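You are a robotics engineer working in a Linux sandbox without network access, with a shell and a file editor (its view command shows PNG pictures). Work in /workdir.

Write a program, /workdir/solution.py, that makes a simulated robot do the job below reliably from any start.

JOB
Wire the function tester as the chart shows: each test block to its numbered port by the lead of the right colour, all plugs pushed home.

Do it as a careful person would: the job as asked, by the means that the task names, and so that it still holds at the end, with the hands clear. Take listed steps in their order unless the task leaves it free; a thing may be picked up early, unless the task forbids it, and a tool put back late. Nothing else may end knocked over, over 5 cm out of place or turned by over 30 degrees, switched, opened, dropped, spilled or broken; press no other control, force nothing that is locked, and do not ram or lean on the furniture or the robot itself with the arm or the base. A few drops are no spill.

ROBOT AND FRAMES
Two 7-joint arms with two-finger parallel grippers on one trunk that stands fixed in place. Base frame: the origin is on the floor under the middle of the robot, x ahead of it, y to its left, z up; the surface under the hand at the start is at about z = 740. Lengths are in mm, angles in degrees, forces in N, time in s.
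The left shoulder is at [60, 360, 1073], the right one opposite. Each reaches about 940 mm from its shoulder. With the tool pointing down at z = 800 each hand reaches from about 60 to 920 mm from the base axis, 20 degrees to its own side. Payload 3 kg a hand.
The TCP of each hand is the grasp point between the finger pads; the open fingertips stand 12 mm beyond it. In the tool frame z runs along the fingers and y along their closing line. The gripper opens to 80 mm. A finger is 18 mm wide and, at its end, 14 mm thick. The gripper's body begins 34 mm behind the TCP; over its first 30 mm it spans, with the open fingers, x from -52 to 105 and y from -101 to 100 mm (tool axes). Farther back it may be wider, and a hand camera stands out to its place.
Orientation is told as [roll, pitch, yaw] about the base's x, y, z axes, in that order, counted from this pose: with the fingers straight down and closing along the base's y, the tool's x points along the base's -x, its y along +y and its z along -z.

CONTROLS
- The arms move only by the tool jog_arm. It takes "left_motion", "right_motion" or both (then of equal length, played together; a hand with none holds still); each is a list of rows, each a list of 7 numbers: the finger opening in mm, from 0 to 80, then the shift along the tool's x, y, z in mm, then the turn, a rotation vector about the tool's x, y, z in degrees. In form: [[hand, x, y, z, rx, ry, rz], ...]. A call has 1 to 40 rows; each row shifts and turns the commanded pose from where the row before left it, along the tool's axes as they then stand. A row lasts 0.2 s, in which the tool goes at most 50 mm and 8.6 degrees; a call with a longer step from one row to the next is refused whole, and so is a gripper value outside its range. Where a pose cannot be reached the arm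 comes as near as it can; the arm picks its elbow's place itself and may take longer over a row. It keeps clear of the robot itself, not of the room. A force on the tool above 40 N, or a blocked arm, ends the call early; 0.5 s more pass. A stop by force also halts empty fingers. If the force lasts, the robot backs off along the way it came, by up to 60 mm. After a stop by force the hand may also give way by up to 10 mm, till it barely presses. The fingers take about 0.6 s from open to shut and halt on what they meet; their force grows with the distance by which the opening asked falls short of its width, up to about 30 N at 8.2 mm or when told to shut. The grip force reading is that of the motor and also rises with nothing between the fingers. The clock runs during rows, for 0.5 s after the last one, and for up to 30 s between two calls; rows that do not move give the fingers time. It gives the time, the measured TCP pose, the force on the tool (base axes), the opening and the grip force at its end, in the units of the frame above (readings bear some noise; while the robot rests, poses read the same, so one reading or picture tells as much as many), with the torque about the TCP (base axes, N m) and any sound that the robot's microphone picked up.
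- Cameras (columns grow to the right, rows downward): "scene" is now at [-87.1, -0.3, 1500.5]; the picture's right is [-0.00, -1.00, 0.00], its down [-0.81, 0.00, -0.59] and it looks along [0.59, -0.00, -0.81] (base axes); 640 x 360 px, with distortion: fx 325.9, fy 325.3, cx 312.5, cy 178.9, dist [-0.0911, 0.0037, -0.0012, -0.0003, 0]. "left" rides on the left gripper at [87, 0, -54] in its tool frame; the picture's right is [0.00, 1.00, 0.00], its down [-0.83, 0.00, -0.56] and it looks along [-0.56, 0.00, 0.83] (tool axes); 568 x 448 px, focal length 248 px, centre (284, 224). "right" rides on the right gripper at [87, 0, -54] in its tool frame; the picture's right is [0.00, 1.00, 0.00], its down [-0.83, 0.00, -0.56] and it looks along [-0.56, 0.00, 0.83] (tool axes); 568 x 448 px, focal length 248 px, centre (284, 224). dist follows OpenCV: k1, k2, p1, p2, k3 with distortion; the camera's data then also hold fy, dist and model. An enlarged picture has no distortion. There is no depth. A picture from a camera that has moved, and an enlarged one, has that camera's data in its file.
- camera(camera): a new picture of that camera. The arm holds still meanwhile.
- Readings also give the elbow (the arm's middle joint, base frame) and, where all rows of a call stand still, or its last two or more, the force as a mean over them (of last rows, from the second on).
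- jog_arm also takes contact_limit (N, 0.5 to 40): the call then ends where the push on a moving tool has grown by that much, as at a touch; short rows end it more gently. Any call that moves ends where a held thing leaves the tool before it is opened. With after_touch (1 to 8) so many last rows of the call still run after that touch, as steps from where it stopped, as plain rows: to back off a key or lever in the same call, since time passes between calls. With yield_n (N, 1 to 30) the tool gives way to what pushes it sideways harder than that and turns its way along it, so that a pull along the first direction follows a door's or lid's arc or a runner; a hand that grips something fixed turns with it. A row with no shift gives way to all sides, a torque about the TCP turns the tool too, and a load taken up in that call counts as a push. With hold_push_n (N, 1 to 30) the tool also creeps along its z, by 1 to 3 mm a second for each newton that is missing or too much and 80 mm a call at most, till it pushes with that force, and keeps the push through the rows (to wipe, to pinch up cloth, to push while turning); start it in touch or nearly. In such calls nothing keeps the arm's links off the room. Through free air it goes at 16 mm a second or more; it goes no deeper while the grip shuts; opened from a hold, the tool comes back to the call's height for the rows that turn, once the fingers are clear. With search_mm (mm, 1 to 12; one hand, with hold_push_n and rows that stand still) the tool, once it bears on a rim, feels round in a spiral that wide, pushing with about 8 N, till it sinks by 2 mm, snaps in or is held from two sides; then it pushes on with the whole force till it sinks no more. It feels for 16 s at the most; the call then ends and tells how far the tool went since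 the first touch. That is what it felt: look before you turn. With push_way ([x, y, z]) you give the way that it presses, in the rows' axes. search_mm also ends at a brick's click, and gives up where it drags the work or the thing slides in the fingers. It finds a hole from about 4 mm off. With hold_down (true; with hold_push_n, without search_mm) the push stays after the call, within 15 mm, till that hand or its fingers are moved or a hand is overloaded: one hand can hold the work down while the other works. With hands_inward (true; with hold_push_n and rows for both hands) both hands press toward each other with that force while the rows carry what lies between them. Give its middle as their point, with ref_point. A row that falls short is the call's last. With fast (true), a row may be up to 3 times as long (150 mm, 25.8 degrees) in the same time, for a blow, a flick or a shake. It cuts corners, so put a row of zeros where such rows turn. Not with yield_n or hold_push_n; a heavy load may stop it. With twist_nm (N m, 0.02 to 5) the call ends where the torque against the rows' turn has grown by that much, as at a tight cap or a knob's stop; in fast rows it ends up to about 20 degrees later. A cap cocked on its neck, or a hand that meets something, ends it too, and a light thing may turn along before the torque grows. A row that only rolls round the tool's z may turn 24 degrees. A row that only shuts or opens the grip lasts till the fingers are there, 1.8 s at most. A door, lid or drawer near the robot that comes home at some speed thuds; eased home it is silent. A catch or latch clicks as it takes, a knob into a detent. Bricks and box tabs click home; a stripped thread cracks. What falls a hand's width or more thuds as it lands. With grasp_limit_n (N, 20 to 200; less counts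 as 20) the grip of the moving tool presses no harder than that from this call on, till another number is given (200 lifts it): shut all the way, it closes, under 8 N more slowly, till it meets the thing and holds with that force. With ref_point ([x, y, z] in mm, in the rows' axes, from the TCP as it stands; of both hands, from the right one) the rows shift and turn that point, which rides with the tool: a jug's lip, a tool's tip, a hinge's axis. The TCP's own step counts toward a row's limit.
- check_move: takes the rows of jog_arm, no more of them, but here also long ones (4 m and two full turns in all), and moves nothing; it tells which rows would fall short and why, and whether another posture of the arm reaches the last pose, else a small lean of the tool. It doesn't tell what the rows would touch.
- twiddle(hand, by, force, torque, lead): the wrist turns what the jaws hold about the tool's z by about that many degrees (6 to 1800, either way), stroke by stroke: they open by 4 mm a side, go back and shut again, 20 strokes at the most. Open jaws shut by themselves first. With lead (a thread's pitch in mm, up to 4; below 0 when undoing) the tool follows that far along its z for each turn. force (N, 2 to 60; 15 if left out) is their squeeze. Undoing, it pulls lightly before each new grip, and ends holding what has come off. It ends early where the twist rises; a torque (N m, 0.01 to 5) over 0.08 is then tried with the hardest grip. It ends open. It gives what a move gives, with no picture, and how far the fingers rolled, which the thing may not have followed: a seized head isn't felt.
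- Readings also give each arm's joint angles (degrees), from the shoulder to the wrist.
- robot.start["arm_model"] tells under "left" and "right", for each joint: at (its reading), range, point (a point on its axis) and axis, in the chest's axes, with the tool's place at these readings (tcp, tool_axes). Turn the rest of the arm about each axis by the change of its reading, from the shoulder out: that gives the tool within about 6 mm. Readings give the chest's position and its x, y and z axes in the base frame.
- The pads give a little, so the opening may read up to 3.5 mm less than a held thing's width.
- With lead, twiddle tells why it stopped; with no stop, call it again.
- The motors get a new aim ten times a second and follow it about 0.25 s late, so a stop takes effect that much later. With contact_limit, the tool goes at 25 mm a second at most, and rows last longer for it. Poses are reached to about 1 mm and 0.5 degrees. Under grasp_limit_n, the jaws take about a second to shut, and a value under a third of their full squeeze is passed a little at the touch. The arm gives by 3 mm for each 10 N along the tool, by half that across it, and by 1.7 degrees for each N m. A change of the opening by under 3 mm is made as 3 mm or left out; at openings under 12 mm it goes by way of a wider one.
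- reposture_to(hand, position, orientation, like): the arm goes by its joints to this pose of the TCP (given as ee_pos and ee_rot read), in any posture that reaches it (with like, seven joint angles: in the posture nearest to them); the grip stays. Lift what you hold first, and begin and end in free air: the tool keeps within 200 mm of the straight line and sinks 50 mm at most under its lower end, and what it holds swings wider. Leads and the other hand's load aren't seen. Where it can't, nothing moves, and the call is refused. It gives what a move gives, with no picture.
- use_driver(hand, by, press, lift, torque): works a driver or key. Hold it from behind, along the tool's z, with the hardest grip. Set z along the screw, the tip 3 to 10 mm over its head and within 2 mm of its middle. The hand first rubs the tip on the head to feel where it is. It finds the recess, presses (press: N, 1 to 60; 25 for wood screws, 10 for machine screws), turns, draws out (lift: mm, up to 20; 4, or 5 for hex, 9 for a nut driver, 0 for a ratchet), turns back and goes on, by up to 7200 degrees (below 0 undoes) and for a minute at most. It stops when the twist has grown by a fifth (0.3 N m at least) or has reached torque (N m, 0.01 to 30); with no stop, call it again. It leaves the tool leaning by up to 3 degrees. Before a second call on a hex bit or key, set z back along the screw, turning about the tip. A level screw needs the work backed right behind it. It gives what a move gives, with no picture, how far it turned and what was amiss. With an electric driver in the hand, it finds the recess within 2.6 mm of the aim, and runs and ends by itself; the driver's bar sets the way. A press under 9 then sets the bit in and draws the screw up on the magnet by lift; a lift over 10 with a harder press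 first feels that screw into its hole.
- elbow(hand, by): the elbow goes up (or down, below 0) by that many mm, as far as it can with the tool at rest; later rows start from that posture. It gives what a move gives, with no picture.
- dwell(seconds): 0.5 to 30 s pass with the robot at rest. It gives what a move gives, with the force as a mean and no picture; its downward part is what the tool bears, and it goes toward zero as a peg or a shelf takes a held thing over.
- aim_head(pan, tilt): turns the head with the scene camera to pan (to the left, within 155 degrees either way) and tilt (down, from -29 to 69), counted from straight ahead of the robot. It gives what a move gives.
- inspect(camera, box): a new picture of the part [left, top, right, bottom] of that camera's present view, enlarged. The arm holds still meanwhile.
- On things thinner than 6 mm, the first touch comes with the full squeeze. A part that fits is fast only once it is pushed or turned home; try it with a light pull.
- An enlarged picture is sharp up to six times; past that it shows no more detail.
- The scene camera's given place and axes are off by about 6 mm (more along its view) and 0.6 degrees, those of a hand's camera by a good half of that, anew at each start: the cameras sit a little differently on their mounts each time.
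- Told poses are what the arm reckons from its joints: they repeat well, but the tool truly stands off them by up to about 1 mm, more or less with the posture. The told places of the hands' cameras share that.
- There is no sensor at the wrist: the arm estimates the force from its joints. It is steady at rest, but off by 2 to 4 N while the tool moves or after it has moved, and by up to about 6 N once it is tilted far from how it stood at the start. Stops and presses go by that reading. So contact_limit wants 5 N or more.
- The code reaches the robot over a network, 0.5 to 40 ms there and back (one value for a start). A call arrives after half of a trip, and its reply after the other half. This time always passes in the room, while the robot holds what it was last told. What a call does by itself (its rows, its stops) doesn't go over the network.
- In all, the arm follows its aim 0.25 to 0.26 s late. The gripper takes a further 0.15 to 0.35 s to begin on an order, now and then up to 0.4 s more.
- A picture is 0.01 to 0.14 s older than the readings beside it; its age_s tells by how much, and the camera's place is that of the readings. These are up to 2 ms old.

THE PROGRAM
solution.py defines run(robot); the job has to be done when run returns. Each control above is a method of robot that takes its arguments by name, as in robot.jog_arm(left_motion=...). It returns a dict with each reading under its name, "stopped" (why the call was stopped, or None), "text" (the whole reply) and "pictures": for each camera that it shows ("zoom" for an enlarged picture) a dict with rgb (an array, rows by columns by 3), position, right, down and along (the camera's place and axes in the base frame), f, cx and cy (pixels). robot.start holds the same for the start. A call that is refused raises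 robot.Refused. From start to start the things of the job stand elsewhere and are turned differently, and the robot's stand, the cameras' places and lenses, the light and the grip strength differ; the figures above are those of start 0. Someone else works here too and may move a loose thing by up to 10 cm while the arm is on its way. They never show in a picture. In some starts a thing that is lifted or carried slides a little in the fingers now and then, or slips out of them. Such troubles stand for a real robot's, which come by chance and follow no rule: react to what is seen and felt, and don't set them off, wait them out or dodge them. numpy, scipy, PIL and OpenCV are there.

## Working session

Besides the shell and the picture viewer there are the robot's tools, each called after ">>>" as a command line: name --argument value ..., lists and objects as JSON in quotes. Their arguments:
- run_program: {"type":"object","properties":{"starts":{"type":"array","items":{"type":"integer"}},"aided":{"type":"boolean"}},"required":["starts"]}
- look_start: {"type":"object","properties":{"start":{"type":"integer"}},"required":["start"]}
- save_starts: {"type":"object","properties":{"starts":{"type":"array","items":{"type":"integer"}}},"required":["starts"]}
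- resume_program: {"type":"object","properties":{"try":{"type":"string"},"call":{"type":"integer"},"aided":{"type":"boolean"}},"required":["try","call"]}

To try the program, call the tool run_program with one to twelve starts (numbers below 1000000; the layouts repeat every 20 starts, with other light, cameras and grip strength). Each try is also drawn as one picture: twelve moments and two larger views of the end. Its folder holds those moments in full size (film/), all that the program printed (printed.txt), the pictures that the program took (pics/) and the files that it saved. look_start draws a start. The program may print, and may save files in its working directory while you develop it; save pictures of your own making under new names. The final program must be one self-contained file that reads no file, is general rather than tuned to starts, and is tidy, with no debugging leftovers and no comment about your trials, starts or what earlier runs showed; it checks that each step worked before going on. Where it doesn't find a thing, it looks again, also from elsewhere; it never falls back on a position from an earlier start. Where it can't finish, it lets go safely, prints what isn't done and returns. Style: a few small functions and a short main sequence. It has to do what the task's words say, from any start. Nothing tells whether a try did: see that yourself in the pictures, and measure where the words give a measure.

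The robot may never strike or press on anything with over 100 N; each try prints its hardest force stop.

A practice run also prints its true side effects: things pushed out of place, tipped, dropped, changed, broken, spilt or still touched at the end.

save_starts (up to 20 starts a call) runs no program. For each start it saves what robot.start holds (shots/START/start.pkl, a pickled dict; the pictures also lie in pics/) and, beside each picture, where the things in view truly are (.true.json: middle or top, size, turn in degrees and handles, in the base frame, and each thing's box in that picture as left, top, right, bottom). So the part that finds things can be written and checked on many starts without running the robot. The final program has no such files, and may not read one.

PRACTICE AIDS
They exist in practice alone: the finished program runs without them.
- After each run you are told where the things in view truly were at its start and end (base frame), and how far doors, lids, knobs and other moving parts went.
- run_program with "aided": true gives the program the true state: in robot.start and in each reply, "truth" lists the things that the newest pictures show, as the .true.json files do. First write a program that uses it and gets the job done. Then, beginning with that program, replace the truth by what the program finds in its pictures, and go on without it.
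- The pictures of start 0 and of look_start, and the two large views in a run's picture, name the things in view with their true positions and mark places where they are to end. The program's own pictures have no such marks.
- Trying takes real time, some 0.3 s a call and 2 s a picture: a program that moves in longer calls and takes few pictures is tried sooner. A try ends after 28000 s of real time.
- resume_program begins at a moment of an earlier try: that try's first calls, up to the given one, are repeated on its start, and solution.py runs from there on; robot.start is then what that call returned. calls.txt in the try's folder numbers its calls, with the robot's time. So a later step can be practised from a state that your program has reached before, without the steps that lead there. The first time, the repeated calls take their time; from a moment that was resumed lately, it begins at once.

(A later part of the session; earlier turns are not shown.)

```bash
cd /workdir && ls && wc -l src/* && cat src/10_head.py src/20_pictures.py
```

```text
base.py
fake.py
ins.py
mk.sh
mkd.sh
mkx.sh
ms.sh
pics
runs
sheet.py
shots
solution.py
src
start0
stp.sh
surv
t_cal.py
t_first.py
t_map.py
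t_plan.py
t_read.py
t_v.py
tmp
util.py
viz.py
x_cal.py
x_dev.py
x_pre.py
x_t1.py
   55 src/10_head.py
  100 src/20_pictures.py
  134 src/30_reading.py
  117 src/40_hand.py
   67 src/50_calibrate.py
  132 src/60_map.py
  206 src/70_plan.py
  100 src/80_steps.py
   40 src/90_main.py
  951 total
"""Wire the function tester as its chart shows.

The head camera reads the chart and the labels, the hand cameras measure the sockets. Then, looking
anew before every step, the robot lays out plugs that it cannot grip where they lie, and carries the
others to their sockets, pushes them home and tries each with a light pull.

Lengths are in mm, angles in degrees, all in the base frame. A heading is a direction seen from above.
"""
from dataclasses import dataclass
from functools import lru_cache
from itertools import product

import cv2
import numpy as np
from scipy import ndimage
from scipy.optimize import least_squares, linear_sum_assignment, minimize
from scipy.spatial.transform import Rotation

UP = np.array([0.0, 0.0, 1.0])
TABLE = 740.0
SOCKET_HEIGHT, FIXTURE_HEIGHT = 40.0, 102.0
BODY, THICK, PIN, BOOT, CORD = 27.0, 15.0, 10.0, 11.0, 5.0
GRIP_BACK, GRIP_LEAN, GRIP_OPENING = 4.5, 15.0, 28
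PLUG_WIDTHS, CORD_WIDTHS = (11.0, 16.5), (0.8, 9.0)
CARRY, DISTRUST = 90.0, 1000.0
HUES = {'red': 0, 'yellow': 48, 'green': 135, 'blue': 218}
COLOURS = [*HUES, 'white']
SIDES = {'left': 1, 'right': -1}


class Failed(Exception):
    """A step did not work."""


def unit(heading):
    return np.array([np.cos(np.radians(heading)), np.sin(np.radians(heading)), 0.0])


def heading_of(way):
    return float(np.degrees(np.arctan2(way[1], way[0])))


def wrap(angle):
    return (angle + 180.0) % 360.0 - 180.0


def at_height(point, height):
    return np.array([point[0], point[1], TABLE + height])


def apart(a, b):
    """Distance seen from above."""
    return np.linalg.norm((np.asarray(a) - b)[..., :2], axis=-1)


# ---------------------------------------------------------------- pictures

class Picture:
    """A picture with its camera's pose, put right by the error of the camera's mount."""

    def __init__(self, data, error):
        axes = np.column_stack([data['right'], data['down'], data['along']])
        self.data, self.rgb = data, data['rgb']
        self.position = data['position'] + axes @ error[:3]
        self.axes = axes @ Rotation.from_rotvec(error[3:], degrees=True).as_matrix()

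    def project(self, points):
        seen = (np.asarray(points) - self.position) @ self.axes
        x, y = np.moveaxis(seen[..., :2] / np.maximum(seen[..., 2:], 1.0), -1, 0)
        if 'dist' in self.data:
            r2 = np.minimum(x * x + y * y, 2.0)
            k = 1 + self.data['dist'][0] * r2 + self.data['dist'][1] * r2 * r2
            x, y = k * x, k * y
        f = self.data['f']
        return np.stack([self.data['cx'] + f * x, self.data['cy'] + self.data.get('fy', f) * y], -1)

    def sample(self, points):
        """The colours at a grid of points, and which of the points are in view."""
        pixels = (self.project(points) - 0.5).astype(np.float32)
        inside = ((pixels >= 0) & (pixels <= np.array(self.rgb.shape[1::-1]) - 1)).all(-1)
        return cv2.remap(self.rgb, pixels, None, cv2.INTER_LINEAR).astype(np.float32), inside


class Sheet:
    """A rectangle in space, as a grid with one point every `step` mm."""

    def __init__(self, middle, right, down, size, step):
        self.axes, self.step = np.array([right, down]), step
        self.origin = middle - np.array(size) / 2 @ self.axes
        self.points = self.place(np.stack(np.meshgrid(*[np.arange(int(s / step)) for s in size]), -1))

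    def place(self, pixels):
        return self.origin + np.asarray(pixels) * self.step @ self.axes

    def pixel(self, points):
        return (np.asarray(points) - self.origin) @ self.axes.T / self.step


def plan_sheet(middle, heading, size):
    """A level sheet with 1 mm pixels, seen from above with that heading at the top."""
    return Sheet(middle, unit(heading - 90), -unit(heading), size, 1.0)


class Camera:
    def __init__(self, robot, name):
        self.robot, self.name, self.error = robot, name, np.zeros(6)
        self.whole = None

    def look(self):
        self.whole = Picture(self.robot.camera(camera=self.name)['pictures'][self.name], self.error)
        return self.whole

    def zoom(self, points):
        """An enlarged picture of those points; the camera has not moved since look()."""
        pixels = self.whole.project(np.reshape(points, (-1, 3)))
        full = np.array(self.whole.rgb.shape[1::-1])
        low, high = pixels.min(0) - 4, pixels.max(0) + 4
        size = full * np.clip(((high - low) / full).max(), 1 / 6, 1)
        corner = np.clip((low + high - size) / 2, 0, full - size)
        box = [int(v) for v in (*corner, *(corner + size))]
        return Picture(self.robot.inspect(camera=self.name, box=box)['pictures']['zoom'], self.error)

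    def scan(self, sheet, tiles):
        """The sheet's colours, put together from so many enlarged pictures side by side."""
        parts = np.array_split(sheet.points, tiles, axis=1)
        return np.hstack([self.zoom(part[::4, ::4]).sample(part)[0] for part in parts])


def colour_labels(rgb, grey):
    """For each pixel the index of its lead colour, or -1; `grey` is the colour of the ground."""
    hue, saturation, value = cv2.split(cv2.cvtColor((rgb / grey).astype(np.float32), cv2.COLOR_RGB2HSV))
    labels = np.full(hue.shape, -1)
    for index, middle in enumerate(HUES.values()):
        chroma = saturation * value * (abs(wrap(hue - middle)) < 23)
        labels[(saturation > 0.25) & (chroma > 0.2) & (chroma > 0.4 * cv2.dilate(chroma, np.ones((5, 5))))] = index
    return labels


def dark_dots(rgb, step):
    """Pixels and contrasts of the socket-sized dark dots that lie on light ground."""
    grey = cv2.GaussianBlur(rgb.mean(-1), (0, 0), 0.8 / step)
    ring = np.zeros((2 * round(6.5 / step) + 1,) * 2, np.uint8)
    cv2.circle(ring, (len(ring) // 2,) * 2, len(ring) // 2, 1)
    ground = cv2.erode(grey, ring)
    contrast = (ground - grey) / (ground + 10)
    peaks = (contrast > 0.3) & (contrast == ndimage.maximum_filter(contrast, len(ring)))
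    half, dots = len(ring) // 2, []
    for v, u in np.argwhere(peaks[half:-half, half:-half]) + half:
        patch = grey[v - half:v + half + 1, u - half:u + half + 1]
        dark = np.clip(ground[v, u] - 0.3 * (ground[v, u] - grey[v, u]) - patch, 0, None)
        dv, du = ndimage.center_of_mass(dark * ndimage.binary_fill_holes(ring))
        dots.append([u - half + du, v - half + dv, contrast[v, u]])
    return np.reshape(dots, (-1, 3))
```

```bash
cd /workdir && cat src/30_reading.py src/40_hand.py src/50_calibrate.py
```

```text
# ---------------------------------------------------------------- the fixture and the chart

class Wall:
    """The plane of the front faces of the tester and the blocks, with the sockets from left to right."""

    def __init__(self, sockets):
        self.sockets, self.middle = sockets, sockets.mean(0)
        slope = np.polyfit(sockets[:, 1], sockets[:, 0], 1)[0]
        self.heading = -float(np.degrees(np.arctan(slope)))
        self.inward, self.right = unit(self.heading), unit(self.heading - 90)

    def gap(self, points):
        """How far the points lie in front of the wall."""
        return (self.middle - points) @ self.inward

    def sheet(self, middle, size, step):
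        return Sheet(middle, self.right, -UP, size, step)


def find_wall(head):
    """The wall, from the straight row of ten socket holes."""
    sheet = plan_sheet(at_height([600, 30], SOCKET_HEIGHT), 0.0, (1140, 360))
    dots = dark_dots(head.scan(sheet, 3), sheet.step)
    rows = []
    for slope in np.arange(-0.25, 0.25, 0.003):
        level = dots[:, 1] - slope * dots[:, 0]
        rows += [dots[abs(level - own) < 3] for own in level]
    row = max(rows, key=lambda dots: dots[:, 2].sum(), default=dots)
    if len(row) < 2 * len(COLOURS):
        raise Failed('the row of sockets is not in sight')
    row = row[np.argsort(-row[:, 2])[:2 * len(COLOURS)]]
    return Wall(sheet.place(row[np.argsort(row[:, 0]), :2]))


def glyphs(ink):
    """The writing in a patch (ink high, ground low), cropped and scaled so that it can be compared."""
    ink = cv2.resize(ink, None, fx=3, fy=3, interpolation=cv2.INTER_CUBIC)
    ink = ink - np.percentile(ink, 30)
    parts, count = ndimage.label(ink > 0.5 * np.percentile(ink, 98))
    if count == 0:
        raise Failed('a label cannot be read')
    areas = np.bincount(parts.ravel())[1:]
    x, y, w, h = cv2.boundingRect(np.isin(parts, 1 + np.flatnonzero(areas > 0.1 * areas.max())).astype(np.uint8))
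    crop = cv2.resize(ink[y:y + h, x:x + w], (64, 24), interpolation=cv2.INTER_AREA)
    crop = cv2.GaussianBlur(crop, (0, 0), 1.0).ravel()
    return (crop - crop.mean()) / np.linalg.norm(crop - crop.mean())


def read_labels(head, wall):
    """The writing over each socket: {socket: name} of the blocks and {socket: digit} of the ports."""
    sheet = wall.sheet(wall.middle + 12 * UP, (apart(wall.sockets[0], wall.sockets[-1]) + 160, 70), 0.5)
    grey = head.scan(sheet, 3).mean(-1)
    names, digits = {}, {}
    for socket, (u, v) in enumerate(np.round(sheet.pixel(wall.sockets)).astype(int)):
        plate, beside = (grey[v, [u - d, u + d]].mean() for d in (22, 52))
        if beside < 0.6 * plate:
            names[socket] = glyphs(grey[v - 70:v - 30, u - 70:u + 70])
        else:
            digits[socket] = glyphs(-grey[v - 69:v - 14, u - 30:u + 30])
    return names, digits


def chart_tags(grey):
    """The corners of the chart's dark name tags, from the top row down."""
    light = grey > 0.5 * cv2.dilate(grey, np.ones((41, 41)))
    dark = cv2.morphologyEx(np.uint8(~light), cv2.MORPH_CLOSE, np.ones((3, 3)))
    dark = cv2.morphologyEx(np.uint8(ndimage.binary_fill_holes(dark)), cv2.MORPH_OPEN, np.ones((21, 21)))
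    tags = []
    for outline in cv2.findContours(dark, cv2.RETR_EXTERNAL, cv2.CHAIN_APPROX_NONE)[0]:
        points = outline[:, 0].astype(np.float32)
        corners = points[[np.argmax(points @ way) for way in ([-1, -1], [1, -1], [1, 1], [-1, 1])]]
        width, height = apart(corners[1], corners[0]), apart(corners[3], corners[0])
        x, y, w, h = cv2.boundingRect(outline)
        written = light[y + h // 3:y + h - h // 3, x + w // 8:x + w - w // 8].mean() > 0.12
        if written and 2 * height < width < min(3.6 * height, 200) and cv2.contourArea(outline) > 0.9 * width * height:
            tags.append(corners)
    columns = [[tag for tag in tags if abs(tag[0, 0] - own[0, 0]) < 50] for own in tags]
    return sorted(max(columns, key=len, default=[]), key=lambda tag: tag[0, 1])


def read_chart(head, wall):
    """The chart's rows as (block name, lead colour, port digit)."""
    back = 0.45 * wall.inward + np.sqrt(1 - 0.45 ** 2) * UP
    sheet = Sheet(wall.middle + 240 * wall.inward + 120 * UP, wall.right, -back, (840, 420), 0.8)
    rgb = head.scan(sheet, 2)
    tags = chart_tags(rgb.mean(-1))
    if len(tags) != len(COLOURS):
        raise Failed('the chart is not in sight')
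    box = np.float32([[0, 0], [110, 0], [110, 40], [0, 40]])
    slope = np.mean([(tag[1] + tag[2] - tag[0] - tag[3]) / 2 for tag in tags], 0)
    rows = []
    for tag in tags:
        down = (tag[2] + tag[3] - tag[0] - tag[1]) / 2
        even = tag.mean(0) + (box / box[2] - 0.5) @ np.float32([slope, down])
        warp = cv2.getAffineTransform(even[:3].astype(np.float32), box[:3] + np.float32([0, 10]))
        rows.append(read_row(cv2.warpAffine(rgb, warp, (520, 60), borderMode=cv2.BORDER_REPLICATE)))
    return rows


def read_row(rgb):
    """One straightened row of the chart; its tag fills columns 0 to 110 and rows 10 to 50."""
    grey = rgb.mean(-1)
    paper = np.percentile(rgb[:, 120:380].reshape(-1, 3), 70, axis=0)
    line = np.bincount(colour_labels(rgb[15:52, 120:180], paper).ravel() + 1, minlength=len(COLOURS))[1:]
    colour = COLOURS[line.argmax()] if line.max() > 150 else 'white'
    ink = rgb.max(-1) < 0.55 * paper.max()
    ink[:, :330] = False
    marks = [(x + w // 2, y + h // 2) for x, y, w, h, _ in cv2.connectedComponentsWithStats(ink.astype(np.uint8))[2][1:]
             if 18 < h < 40 and w < 30 and abs(y + h / 2 - 30) < 14]
    if not marks:
        raise Failed('a port number on the chart cannot be read')
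    u, v = min(marks)
    return glyphs(grey[12:48, 3:107]), colour, glyphs(-grey[max(v - 19, 0):v + 20, u - 16:u + 17])


def match(written, labels):
    """For each piece of writing, the socket whose label looks the same."""
    likeness = np.array(written) @ np.array(list(labels.values())).T
    rows, columns = linear_sum_assignment(likeness, maximize=True)
    if len(rows) < len(written) or likeness[rows, columns].min() < 0.5:
        raise Failed('the chart does not agree with the labels')
    return [list(labels)[column] for column in columns]


def read_wiring(head, wall):
    """For each lead colour its two sockets, the left one first; and which sockets are blocks and which ports."""
    names, colours, digits = zip(*read_chart(head, wall))
    blocks, ports = read_labels(head, wall)
    if sorted(colours) != sorted(COLOURS) or len(blocks) != len(ports):
        raise Failed('the chart does not agree with the bench')
    wiring = {colour: sorted(ends) for colour, *ends in zip(colours, match(names, blocks), match(digits, ports))}
    return wiring, list(blocks), list(ports)


# ---------------------------------------------------------------- the hands

@dataclass
class Pose:
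    """A place of the TCP. The hand's camera side faces `heading` and is raised by `lean`."""
    point: np.ndarray
    heading: float
    lean: float

    @property
    def axes(self):
        ahead, c, s = unit(self.heading), np.cos(np.radians(self.lean)), np.sin(np.radians(self.lean))
        return np.column_stack([c * ahead + s * UP, unit(self.heading - 90), s * ahead - c * UP])

    def shifted(self, by):
        return Pose(self.point + by, self.heading, self.lean)

    def at_height(self, height):
        return Pose(at_height(self.point, height), self.heading, self.lean)

    def toward(self, other, share):
        return Pose(*(a + share * (b - a) for a, b in zip(vars(self).values(), vars(other).values())))


class Hand:
    LENS = np.array([87.0, 0.0, -54.0])

    def __init__(self, robot, side):
        self.robot, self.side, self.sign = robot, side, SIDES[side]
        self.camera = Camera(robot, side)
        self.shoulder = np.array([60.0, 360.0 * self.sign, 1073.0])
        self.home = Pose(np.array([380.0, 540.0 * self.sign, 1060.0]), 180.0 * self.sign, 0.0)
        self.pose, self.opening, self.rest_posture = self.home, 80.0, None
        self.read(robot.start)

    def read(self, reply):
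        self.reply = reply
        self.width, self.force = reply[f'{self.side}_width'], np.array(reply[f'{self.side}_wrist_force'])
        self.joints = np.array(reply[f'{self.side}_joint angles'])
        turn = Rotation.from_euler('xyz', reply[f'{self.side}_ee_rot'], degrees=True)
        self.axes = turn.as_matrix() @ np.diag([-1.0, 1.0, -1.0])
        heading = self.pose.heading + wrap(heading_of(self.axes[:, 0]) - self.pose.heading)
        self.pose = Pose(np.array(reply[f'{self.side}_ee_pos']), heading, np.degrees(np.arcsin(self.axes[2, 0])))
        return reply

    def route(self, poses, step, turn):
        """The rows that lead through the poses, each with the pose that it ends in."""
        last, point, axes = self.pose, self.pose.point, self.axes
        for goal in poses:
            swing = np.hypot(goal.heading - last.heading, goal.lean - last.lean)
            tip = np.degrees(Rotation.from_matrix(axes.T @ last.axes).magnitude())
            count = int(max(np.linalg.norm(goal.point - last.point) / step, (swing + tip) / turn)) + 1
            for i in range(1, count + 1):
                pose = last.toward(goal, i / count)
                lag = Rotation.from_matrix(last.axes.T @ self.axes).as_rotvec() * (last is self.pose)
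                aim = pose.axes @ Rotation.from_rotvec(lag * (1 - i / count)).as_matrix()
                twist = Rotation.from_matrix(axes.T @ aim).as_rotvec(degrees=True)
                yield [self.opening, *map(float, axes.T @ (pose.point - point)), *map(float, twist)], pose
                point, axes = pose.point, aim
            last = goal

    def turned(self, heading):
        """That heading, counted the way round in which this arm's wrist gets there."""
        return self.sign * ((self.sign * heading + 35) % 360 - 35)

    def reaches(self, *poses):
        rows = [row for row, _ in self.route(poses, 150.0, 30.0)]
        return 'every row is in reach' in self.robot.check_move(**{f'{self.side}_motion': rows})

    def jog(self, rows, **options):
        return self.read(self.robot.jog_arm(**{f'{self.side}_motion': rows}, **options))

    def move(self, *poses, step=40.0, **options):
        """Go through the poses; tells whether the hand got to the last one."""
        route = list(self.route(poses, step, 8.0))
        for first in range(0, len(route), 18):
            rows, ends = zip(*route[first:first + 18])
            self.pose = ends[len(ends) // 2]
            if self.jog(list(rows), **options)['stopped']:
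                return False
        return np.linalg.norm(self.pose.point - poses[-1].point) < 5 and abs(self.pose.heading - poses[-1].heading) < 4

    def go(self, *poses, **options):
        if not self.move(*poses, **options):
            raise Failed(f'the {self.side} hand did not get where it was sent')

    def settle(self, pose):
        """Take out what is left of the way to a pose close by."""
        for _ in range(2):
            if np.linalg.norm(self.pose.point - pose.point) > 0.7:
                self.move(pose)

    def still(self, rows):
        return [[self.opening] + [0.0] * 6] * rows

    def grip(self, opening):
        self.opening = float(opening)
        self.jog(self.still(3))

    def viewpoint(self, lens, heading, lean):
        """The pose that puts the camera at `lens`."""
        pose = Pose(lens, heading, lean)
        return pose.shifted(-pose.axes @ self.LENS)

    def park(self):
        """Up and out to the side, into the posture from which every errand starts."""
        if self.pose.point[2] < TABLE + 140:
            self.move(self.pose.at_height(150))
        arrived = self.move(self.home)
        if self.rest_posture is None:
            self.rest_posture = self.joints
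        elif not arrived or abs(self.joints - self.rest_posture).max() > 25:
            self.pose = self.home
            self.read(self.robot.reposture_to(hand=self.side, position=self.home.point.tolist(),
                                              orientation=[0, 0, 0], like=self.rest_posture.tolist()))


# ---------------------------------------------------------------- calibration

def socket_pictures(hand, wall, blocks, ports):
    """Pictures of the sockets on the hand's side: straight on first, then with the hand turned."""
    tester = wall.sockets[ports].mean(0)
    outer = wall.sockets[[s for s in blocks if (wall.sockets[s, 1] - tester[1]) * hand.sign > 0] or ports].mean(0)
    views = [(outer, 120, 0, 190, 180, 0), ((outer + tester) / 2, 120, 0, 190, 180, 0), (tester, 120, 0, 190, 180, 0),
             (tester, 170, 0, 140, 180, -20), (tester, 110, 110, 190, 90, 0), (tester, 60, 0, 200, 0, 20)]
    pictures = []
    for aim, gap, aside, height, heading, lean in views:
        lens = at_height(aim - gap * wall.inward - aside * hand.sign * wall.right, height)
        if hand.move(hand.viewpoint(lens, heading * hand.sign, lean)):
            pictures.append((hand.camera, hand.camera.look().data))
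    hand.park()
    return pictures


def sightings(camera, data, wall, tolerance):
    """Where the picture shows the sockets, as (camera, picture data, socket, pixel)."""
    picture = Picture(data, camera.error)
    found = []
    for socket, place in enumerate(wall.sockets):
        sheet = wall.sheet(place, (2 * tolerance + 16,) * 2, 0.4)
        rgb, inside = picture.sample(sheet.points)
        dots = dark_dots(rgb, sheet.step) if inside.mean() > 0.9 else []
        if len(dots):
            lowest = dots[dots[:, 1].argmax(), :2]
            found.append((camera, data, socket, picture.project(sheet.place(lowest))))
    return found


def adjust(wall, cameras, seen):
    """Fit a straight, level row of sockets and the errors of the cameras' mounts to the sightings."""
    spread = np.array([[6.0] * 3 + [0.6] * 3 if camera.name == 'scene' else [3.0] * 3 + [0.35] * 3 for camera in cameras])

    def unpack(x):
        shift, slant, rise, along = *x[spread.size:spread.size + 3], x[spread.size + 3:]
        across = (wall.sockets - wall.middle) @ wall.right + along
        middle = at_height(wall.middle + shift * wall.inward, SOCKET_HEIGHT + rise)
        return x[:spread.size].reshape(-1, 6) * spread, middle + np.outer(across, unit(wall.heading - 90 + slant))

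    def misfit(x):
        errors, sockets = unpack(x)
        misses = [x[:spread.size], [x[spread.size + 2] / 0.7], x[spread.size:] / 30]
        for camera, data, socket, pixel in seen:
            picture = Picture(data, errors[cameras.index(camera)])
            miss = (picture.project(sockets[socket]) - pixel) * np.linalg.norm(sockets[socket] - picture.position) / data['f']
            misses.append(miss / 0.6 / (1 + miss @ miss / 4) ** 0.4)
        return np.concatenate(misses)

    errors, sockets = unpack(least_squares(misfit, np.zeros(spread.size + 3 + len(wall.sockets))).x)
    for camera, error in zip(cameras, errors):
        camera.error = error
    return Wall(sockets)


def calibrate(head, hands, wall, blocks, ports):
    """The wall as all three cameras see it together; their mounts are put right on the way."""
    cameras = [head] + [hand.camera for hand in hands]
    from_head = [(head, head.whole.data, socket, head.whole.project(place)) for socket, place in enumerate(wall.sockets)]
    pictures = [socket_pictures(hand, wall, blocks, ports) for hand in hands]
    for count, tolerance in ((3, 22), (None, 8), (None, 3)):
        seen = [s for own in pictures for view in own[:count] for s in sightings(*view, wall, tolerance)]
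        wall = adjust(wall, cameras, from_head + seen)
    if min(sum(s[0] is hand.camera for s in seen) for hand in hands) < len(wall.sockets):
        raise Failed('the hands do not see the sockets')
    return wall
```

```bash
cd /workdir && cat src/60_map.py src/70_plan.py
```

```text
# ---------------------------------------------------------------- what lies on the table

@dataclass
class Plug:
    """A plug lying on the table: the middle of its body and the heading of its pin."""
    point: np.ndarray
    heading: float


class Map:
    """The leads on a level sheet with 1 mm pixels, as seen from `eye`."""

    def __init__(self, sheet, rgb, valid, eye, wall):
        self.sheet, self.valid, self.eye = sheet, valid, eye
        rgb = cv2.GaussianBlur(rgb, (0, 0), 0.7) + 1
        small = cv2.resize(rgb, None, fx=0.25, fy=0.25, interpolation=cv2.INTER_AREA)
        ground = cv2.resize(cv2.medianBlur(np.uint8(small.clip(1, 255)), 17), rgb.shape[1::-1])
        in_front = wall.gap(sheet.points) > 3
        self.labels = colour_labels(rgb, np.median(rgb[valid & in_front], axis=0))
        light = (rgb / ground).min(-1) - 1
        white = (light > 0.2) & (light > 0.3 * cv2.dilate(light, np.ones((5, 5)))) & in_front
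        self.labels[(self.labels < 0) & white] = COLOURS.index('white')
        self.labels[~valid] = -1
        for index in range(len(COLOURS)):
            parts, _ = ndimage.label(self.labels == index)
            self.labels[(parts > 0) & (np.bincount(parts.ravel())[parts] < 40)] = -1

    def pixel(self, points):
        """Where the points show on the sheet."""
        rays = points - self.eye
        return self.sheet.pixel(self.eye + rays * (self.sheet.origin[2] - self.eye[2]) / rays[..., 2:])

    def at(self, image, points):
        u, v = np.moveaxis(self.pixel(points), -1, 0)
        return ndimage.map_coordinates(image, [v, u], order=1, mode='nearest')

    def own(self, colour):
        return self.labels == COLOURS.index(colour)

    def evidence(self, colour):
        """1 where the lead shows, -1 on the bare table, and between them where it may be covered."""
        return np.float32(np.where(self.own(colour), 1, np.where((self.labels < 0) & self.valid, -1, -0.1)))

    def clearances(self, colour):
        """Two pictures of distances: to any other lead, and to any other lead's plug."""
        others = [np.uint8(self.own(other)) for other in COLOURS if other != colour]
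        plugs = [cv2.morphologyEx(mask, cv2.MORPH_OPEN, cv2.getStructuringElement(cv2.MORPH_ELLIPSE, (11, 11))) for mask in others]
        return [cv2.distanceTransform(np.uint8(sum(masks) == 0), cv2.DIST_L2, 5).clip(0, 500) for masks in (others, plugs)]

    def likeness(self, evidence, point, heading):
        """How well the outline of a plug with its boot covers the lead's colour (1 at best)."""
        ahead, aside = unit(heading), unit(heading + 90)
        body = [point + a * BODY / 2 * ahead + b * THICK / 2 * aside + c * THICK / 2 * UP
                for a in (-1, 1) for b in (-1, 1) for c in (-1, 1)]
        boot = [point - a * ahead + b * w * aside for a, w in ((BODY / 2, 4), (BODY / 2 + BOOT + 8, 2)) for b in (-1, 1)]
        middle = np.round(self.pixel(point))
        outline = np.zeros((81, 81), np.uint8)
        for corners in (body, boot):
            pixels = np.int32(16 * (self.pixel(np.array(corners)) - middle + 40))
            cv2.fillConvexPoly(outline, cv2.convexHull(pixels), 255, cv2.LINE_AA, 4)
        return (cv2.getRectSubPix(evidence, (81, 81), tuple(middle)) * outline).sum() / outline.sum()

    def plugs(self, colour):
        """The plugs of that colour, the clearest first."""
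        evidence = self.evidence(colour)
        density = cv2.GaussianBlur(np.float32(self.own(colour)), (0, 0), 6)
        fits = []
        for peak in np.argwhere((density > 0.45) & (density == ndimage.maximum_filter(density, 15))):
            below = self.sheet.place(peak[::-1])
            start = self.eye + (below - self.eye) * (TABLE + THICK / 2 - self.eye[2]) / (below[2] - self.eye[2])

            def misfit(x):
                return -self.likeness(evidence, start + [x[0], x[1], 0], x[2])
            x = np.array(min(([0.0, 0.0, heading] for heading in range(0, 360, 10)), key=misfit))
            simplex = x + np.vstack([np.zeros(3), np.diag([2, 2, 8])])
            fit = minimize(misfit, x, method='Nelder-Mead', options={'initial_simplex': simplex, 'xatol': 0.2})
            fits.append((fit.fun, Plug(start + [*fit.x[:2], 0], wrap(fit.x[2]))))
        found = []
        for misfit, plug in sorted(fits, key=lambda fit: fit[0]):
            if misfit < -0.25 and all(apart(plug.point, other.point) > THICK for other in found):
                found.append(plug)
        return found

    def trace(self, colour, point, heading):
        """Follow a cord from that point on; its course as points 5 mm apart."""
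        evidence = cv2.GaussianBlur(self.evidence(colour), (0, 0), 1.2)
        course, turns = [self.sheet.place(self.pixel(point))], np.arange(-40, 41, 4)
        while len(course) < 130:
            ways = np.array([unit(heading + turn) for turn in turns])
            rays = self.at(evidence, course[-1] + ways[:, None] * np.arange(3, 22, 2)[:, None]).mean(1)
            best = np.argmax(rays - abs(turns) / 200)
            if rays[best] < -0.35:
                break
            heading += turns[best]
            course.append(course[-1] + 5 * ways[best])
        seen = np.flatnonzero(self.at(evidence, np.array(course)) > 0)
        return np.array(course[:seen[-1] + 1 if len(seen) else 1])

    def cord_across(self, colour, point, heading):
        """Where the cord crosses the line through that point with that heading."""
        line = at_height(point, CORD / 2) + np.arange(-12, 12.1, 0.5)[:, None] * unit(heading)
        strength = self.at(cv2.GaussianBlur(self.evidence(colour), (0, 0), 2), line)
        if strength.max() < 0:
            raise Failed(f'the {colour} cord is no longer there')
        return line[strength.argmax()]


def table_top(rgb):
    """Which pixels of a plan view show the table: as far from its middle as its grey prevails."""
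    smooth = cv2.blur(rgb, (3, 3)) + 1.0
    tint = smooth / smooth.sum(-1, keepdims=True)
    height, width = rgb.shape[:2]
    rows, columns = slice(height // 3, 2 * height // 3), slice(width // 3, 2 * width // 3)
    grey = np.median(smooth[rows, columns], (0, 1))
    vote = ((np.linalg.norm(tint - grey / grey.sum(), axis=-1) < 0.035) & (smooth.sum(-1) > 0.4 * grey.sum())) - 0.5
    down, across = np.cumsum(vote[:, columns].mean(1)), np.cumsum(vote[rows].mean(0))
    top = np.zeros((height, width), bool)
    top[:down.argmax() - 4, across.argmin() + 5:across.argmax() - 4] = True
    return top


def survey(head, hands, wall):
    """The map of the table in front of the wall, from the head; the hands are parked."""
    eye = head.look().position
    sheet = plan_sheet(at_height(wall.middle - 150 * wall.inward, CORD / 2), wall.heading, (1280, 380))
    rgb = head.scan(sheet, 3)
    valid = table_top(rgb)
    rays = (sheet.points - eye) / np.linalg.norm(sheet.points - eye, axis=-1, keepdims=True)
    for hand in hands:
        for along in (-90, -30, 30):
            valid &= np.linalg.norm(np.cross(rays, hand.shoulder + [0, along * hand.sign, 0] - eye), axis=-1) > 72
    return Map(sheet, rgb, valid, eye, wall)
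# ---------------------------------------------------------------- what to do next

@dataclass
class End:
    """A loose end of a lead: its plug if that shows, its cord from there on, and the socket that it is for."""
    colour: str
    plug: Plug
    course: np.ndarray
    socket: int


@dataclass
class Step:
    """Something that a hand can do with an end, from `pose` to `goal`."""
    cost: float
    action: object
    hand: Hand
    end: End
    opening: float
    pose: Pose
    goal: Pose


@lru_cache
def hand_outline(opening):
    """Points on the fingers, the body and the camera of a hand, in its tool frame."""
    lines = []
    for x, y in product((-1, 1), repeat=2):
        lines += [[(9 * x, y * opening / 2, 12), (9 * x, y * (opening / 2 + 14), 12), (11 * x, y * (opening / 2 + 26), -23)],
                  [(18 * x, 101 * y, -35), (32 * x, 101 * y, -95), (45 * x, 0, -113)],
                  [(-18, 16 * y, -35), (-52, 16 * y, -45), (-52, 16 * y, -81)],
                  [(32, 13 * y, -80), (73, 13 * y, -64), (92, 13 * y, -50), (105, 13 * y, -65)]]
        lines += [[(half * x, 0, z), (half * x, 101 * y, z)] for half, z in ((18, -35), (23, -55), (27, -75))]
    return np.vstack([np.linspace(a, b, int(np.linalg.norm(np.subtract(a, b)) / 9) + 2)
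                      for line in lines for a, b in zip(line, line[1:])])


def over_table(point, heading, lean, clearance):
    """The pose over that point in which the fingertips clear the table by so much."""
    tip = 12 * np.cos(np.radians(lean)) + 9 * abs(np.sin(np.radians(lean)))
    return Pose(at_height(point, tip + clearance), heading, lean)


class Bench:
    """The fixture, the wiring that is asked for, and how far it has come."""

    def __init__(self, wall, wiring, blocks, ports):
        self.wall, self.wiring, self.seated, self.setbacks = wall, wiring, set(), []
        self.axes = np.column_stack([wall.right, wall.inward, UP])
        self.boxes = [self.box(wall.sockets[ports].mean(0), 127, 0, 150, 103)]
        for socket in wall.sockets[blocks]:
            self.boxes += [self.box(socket, 39, 0, 62, 77), self.box(socket, 32, 10, 55, 106)]

    def box(self, point, half_width, near, far, height):
        return at_height(point, 0) @ self.axes + [[-half_width, near, -50], [half_width, far, height]]

    def room(self, pose, opening):
        """How far a hand in that pose stays from the fixture and the seated plugs."""
        boxes = np.array(self.boxes + [self.box(self.wall.sockets[s], 9, -40, 0, 48) for s in self.seated])
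        points = ((pose.point + hand_outline(opening) @ pose.axes.T) @ self.axes)[:, None]
        return np.maximum(boxes[:, 0] - points, points - boxes[:, 1]).max(-1).min()

    def distrust(self, action, point):
        """An extra cost for doing again what has failed at that place."""
        return 2 * DISTRUST * sum(step.action is action and apart(step.pose.point, point) < 20 for step in self.setbacks)

    def partner(self, end):
        """The socket of the lead's other end."""
        return sum(self.wiring[end.colour]) - end.socket

    def ends(self, table, colour):
        """The loose ends of that lead."""
        sockets = [socket for socket in self.wiring[colour] if socket not in self.seated]
        plugs = [plug for plug in table.plugs(colour) if self.wall.gap(plug.point) > 12
                 or all(apart(plug.point, self.wall.sockets[socket]) > 45 for socket in self.seated)][:len(sockets)]
        ends = [(plug, table.trace(colour, plug.point - (BODY / 2 + BOOT) * unit(plug.heading), plug.heading + 180)) for plug in plugs]
        if len(ends) == 1 and len(sockets) == 2:
            ends.append((None, ends[0][1][::-1]))
        elif not ends and len(sockets) == 1:
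            boot = self.wall.sockets[sum(self.wiring[colour]) - sockets[0]] - (BODY + BOOT) * self.wall.inward
            ends.append((None, table.trace(colour, boot, self.wall.heading + 180)[::-1]))
        ends.sort(key=lambda end: end[1][0] @ self.wall.right)
        return [End(colour, *end, socket) for end, socket in zip(ends, sockets)]

    def seat(self, socket, held):
        """The pose in which a plug that was taken in the pose `held` is home in that socket."""
        point = self.wall.sockets[socket] - (BODY / 2 + GRIP_BACK) * self.wall.inward
        return Pose(point + (held.point[2] - TABLE - THICK / 2) * UP, self.wall.heading, held.lean)


def grip_pose(plug, heading, clearance):
    return over_table(plug.point - GRIP_BACK * unit(heading), heading, GRIP_LEAN, clearance)


def plug_grip(table, clearances, plug, hand):
    """The pose that takes the plug: deep if the table is bare beside it, else over the cords; None if it is boxed in."""
    cords, plugs = clearances
    ahead, middle = unit(plug.heading), plug.point - GRIP_BACK * unit(plug.heading)
    pads = at_height(middle, CORD / 2) + np.linspace(-22, 22, 12)[:, None] * unit(plug.heading + 90)
    spine = plug.point + np.linspace(-24, 8, 17)[:, None] * ahead + 5 * UP
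    if table.at(cords, spine).min() < 1 or table.at(plugs, pads + 5 * UP).min() < 12:
        return None
    return grip_pose(plug, hand.turned(plug.heading), 1.5 if table.at(cords, pads).min() > 11 else CORD + 1)


def plugging_steps(bench, table, clearances, end, hand):
    """The way to carry the plug to its socket, if it can be taken as it lies."""
    pose = end.plug and plug_grip(table, clearances, end.plug, hand)
    if pose and abs(pose.heading) < 200 and bench.room(pose, GRIP_OPENING) > 3:
        seat = bench.seat(end.socket, pose)
        cost = (0.5 * bench.wall.gap(pose.point) + 0.2 * abs(pose.heading) + 0.1 * apart(hand.shoulder, seat.point)
                + 0.1 * apart(seat.point, end.course[-1]) + 5 * (pose.point[2] - TABLE)
                - 100 * (bench.partner(end) in bench.seated) + bench.distrust(plug_in, pose.point))
        yield Step(cost, plug_in, hand, end, GRIP_OPENING, pose, seat)


def cord_places(end):
    """Places along the cord: their distance from the plug's boot, the point and the heading toward the plug."""
    for i in range(6, min(int(0.6 * len(end.course)), len(end.course) - 3), 2):
        yield 5.0 * i, end.course[i], heading_of(end.course[i - 3] - end.course[i + 3])


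def best_pinch(bench, table, clearances, end, hand, flip):
    """The best way to take the cord, with the camera toward the plug or (flip) away from it.

    Near the wall the hand only has room if the fingers close at a skew to the cord.
    """
    ways = []
    for length, point, heading in cord_places(end):
        cost = 0.6 * abs(length - 45) + 0.1 * apart(hand.shoulder, point) + bench.distrust(lay_out, point)
        for skew, lean in product((0, 25, -25, 40, -40, 50, -50, 60, -60), (0, 9, -9)):
            pose = over_table(point, hand.turned(heading + skew + flip), lean, 0.7)
            to_wall = unit(heading + skew) @ bench.wall.inward
            if abs(pose.heading) < 235 and bench.wall.gap(point) > 30:
                ways.append((cost + 0.7 * abs(skew) + abs(lean) + 20 * to_wall, pose, skew, length))
    for cost, pose, skew, length in sorted(ways, key=lambda way: way[0]):
        opening = round(28 * np.tan(np.radians(abs(skew))) + 20)
        pads = at_height(pose.point, CORD / 2) + np.linspace(-1, 1, 15)[:, None] * (opening / 2 + 7) * unit(pose.heading + 90)
        if table.at(clearances[0], pads).min() > 11.5 and table.at(clearances[1], pads).min() > 16 and bench.room(pose, opening) > 3:
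            return cost, opening, pose, pose.heading - skew, length


def free_place(bench, table, clearances, end, heading, trail):
    """Where to put down a cord, held `trail` behind its plug, so that the plug lies free with that heading."""
    def lack(value, wanted):
        return np.clip(wanted - value, 0, None)

    cords, plugs = clearances
    places = table.sheet.points[::8, ::8].reshape(-1, 3)
    holds, moved = places - trail * unit(heading), apart(places, end.plug.point if end.plug else end.course[0])
    pads = places[:, None] + np.linspace(-25, 25, 6)[:, None] * unit(heading + 90)
    inside = ndimage.distance_transform_edt(np.pad(table.valid, 1))[1:-1, 1:-1]
    cost = 0.4 * moved + 10 * lack(moved, 45) + 4 * lack(table.at(cords, pads).min(1), 18)
    for points, from_plugs in ((places, 45), (holds, 25)):
        cost += 10 * (lack(table.at(plugs, points), from_plugs) + lack(table.at(inside, points), 45)
                      + lack(bench.wall.gap(points), 160 if bench.seated else 135))
    if bench.partner(end) in bench.seated:
        cost += 50 * lack(5 * len(end.course) - trail - 10, apart(holds, end.course[-1]))
    return holds[cost.argmin()]


def laying_steps(bench, table, clearances, end, hand):
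    """Ways to carry the end by its cord to a free place, and lay it there along the wall."""
    wanted = bench.wall.heading + 90 * np.sign(bench.partner(end) - end.socket)
    for flip in (0, 180):
        pinch = best_pinch(bench, table, clearances, end, hand, flip)
        if pinch:
            cost, opening, pose, square, length = pinch
            heading = square + np.clip(wrap(wanted + flip - square), -50, 50)
            place = free_place(bench, table, clearances, end, heading - flip, length + BODY / 2 + BOOT)
            yield Step(cost + max(abs(heading) - 180, 0), lay_out, hand, end, opening, pose, over_table(place, heading, 0, 9))


def raking_steps(bench, table, clearances, end, hand):
    """Ways to set the shut fingers down between the wall and the cord, and draw it out."""
    for length, point, heading in cord_places(end):
        draw = 85 - bench.wall.gap(point)
        if draw < 15 or abs(unit(heading) @ bench.wall.inward) > 0.6:
            continue
        path = point - np.linspace(-18, draw + 10, 12)[:, None] * bench.wall.inward
        clutter = sum(np.clip(22 - table.at(clearance, path), 0, None).mean() for clearance in clearances)
        cost = 120 + 0.3 * abs(length - 90) + 10 * clutter + 0.1 * apart(hand.shoulder, point) + bench.distrust(rake, point)
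        for behind, (turn, lean) in product((14, 9, 6, 3), ((180, -10), (180, -20), (180, -28), (0, 35), (0, 44))):
            pose = over_table(point + behind * bench.wall.inward, hand.turned(bench.wall.heading + turn), lean, 0.7)
            if behind >= 14 - 0.25 * abs(lean) - 6 * (turn == 0) and bench.room(pose, 0) > 1.5:
                goal = pose.shifted(-(draw + behind) * bench.wall.inward)
                yield Step(cost + 8 * max(9 - behind, 0) + abs(lean), rake, hand, end, 0, pose, goal)
                break


def next_step(bench, table, hands):
    """First clear the foot of the wall, then plug in what lies free, and only then free the rest."""
    ends = [end for colour in COLOURS for end in bench.ends(table, colour)]
    clearances = {colour: table.clearances(colour) for colour in COLOURS}
    cramped = [end for end in ends if not end.plug or bench.room(grip_pose(end.plug, end.plug.heading, 1.5), GRIP_OPENING) <= 3]
    stages = [(cramped, (laying_steps, raking_steps)), (ends, (plugging_steps,)), (ends, (laying_steps, raking_steps))]
    for most in (DISTRUST, np.inf):
        for some, kinds in stages:
            steps = [step for end, kind, hand in product(some, kinds, hands)
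                     for step in kind(bench, table, clearances[end.colour], end, hand) if step.cost < most]
            for step in sorted(steps, key=lambda step: step.cost)[:12]:
                if step.hand.reaches(step.pose.at_height(150), step.pose, step.pose.at_height(CARRY), step.goal.at_height(CARRY), step.goal):
                    return step
    raise Failed('no hand can get at a loose lead')
```

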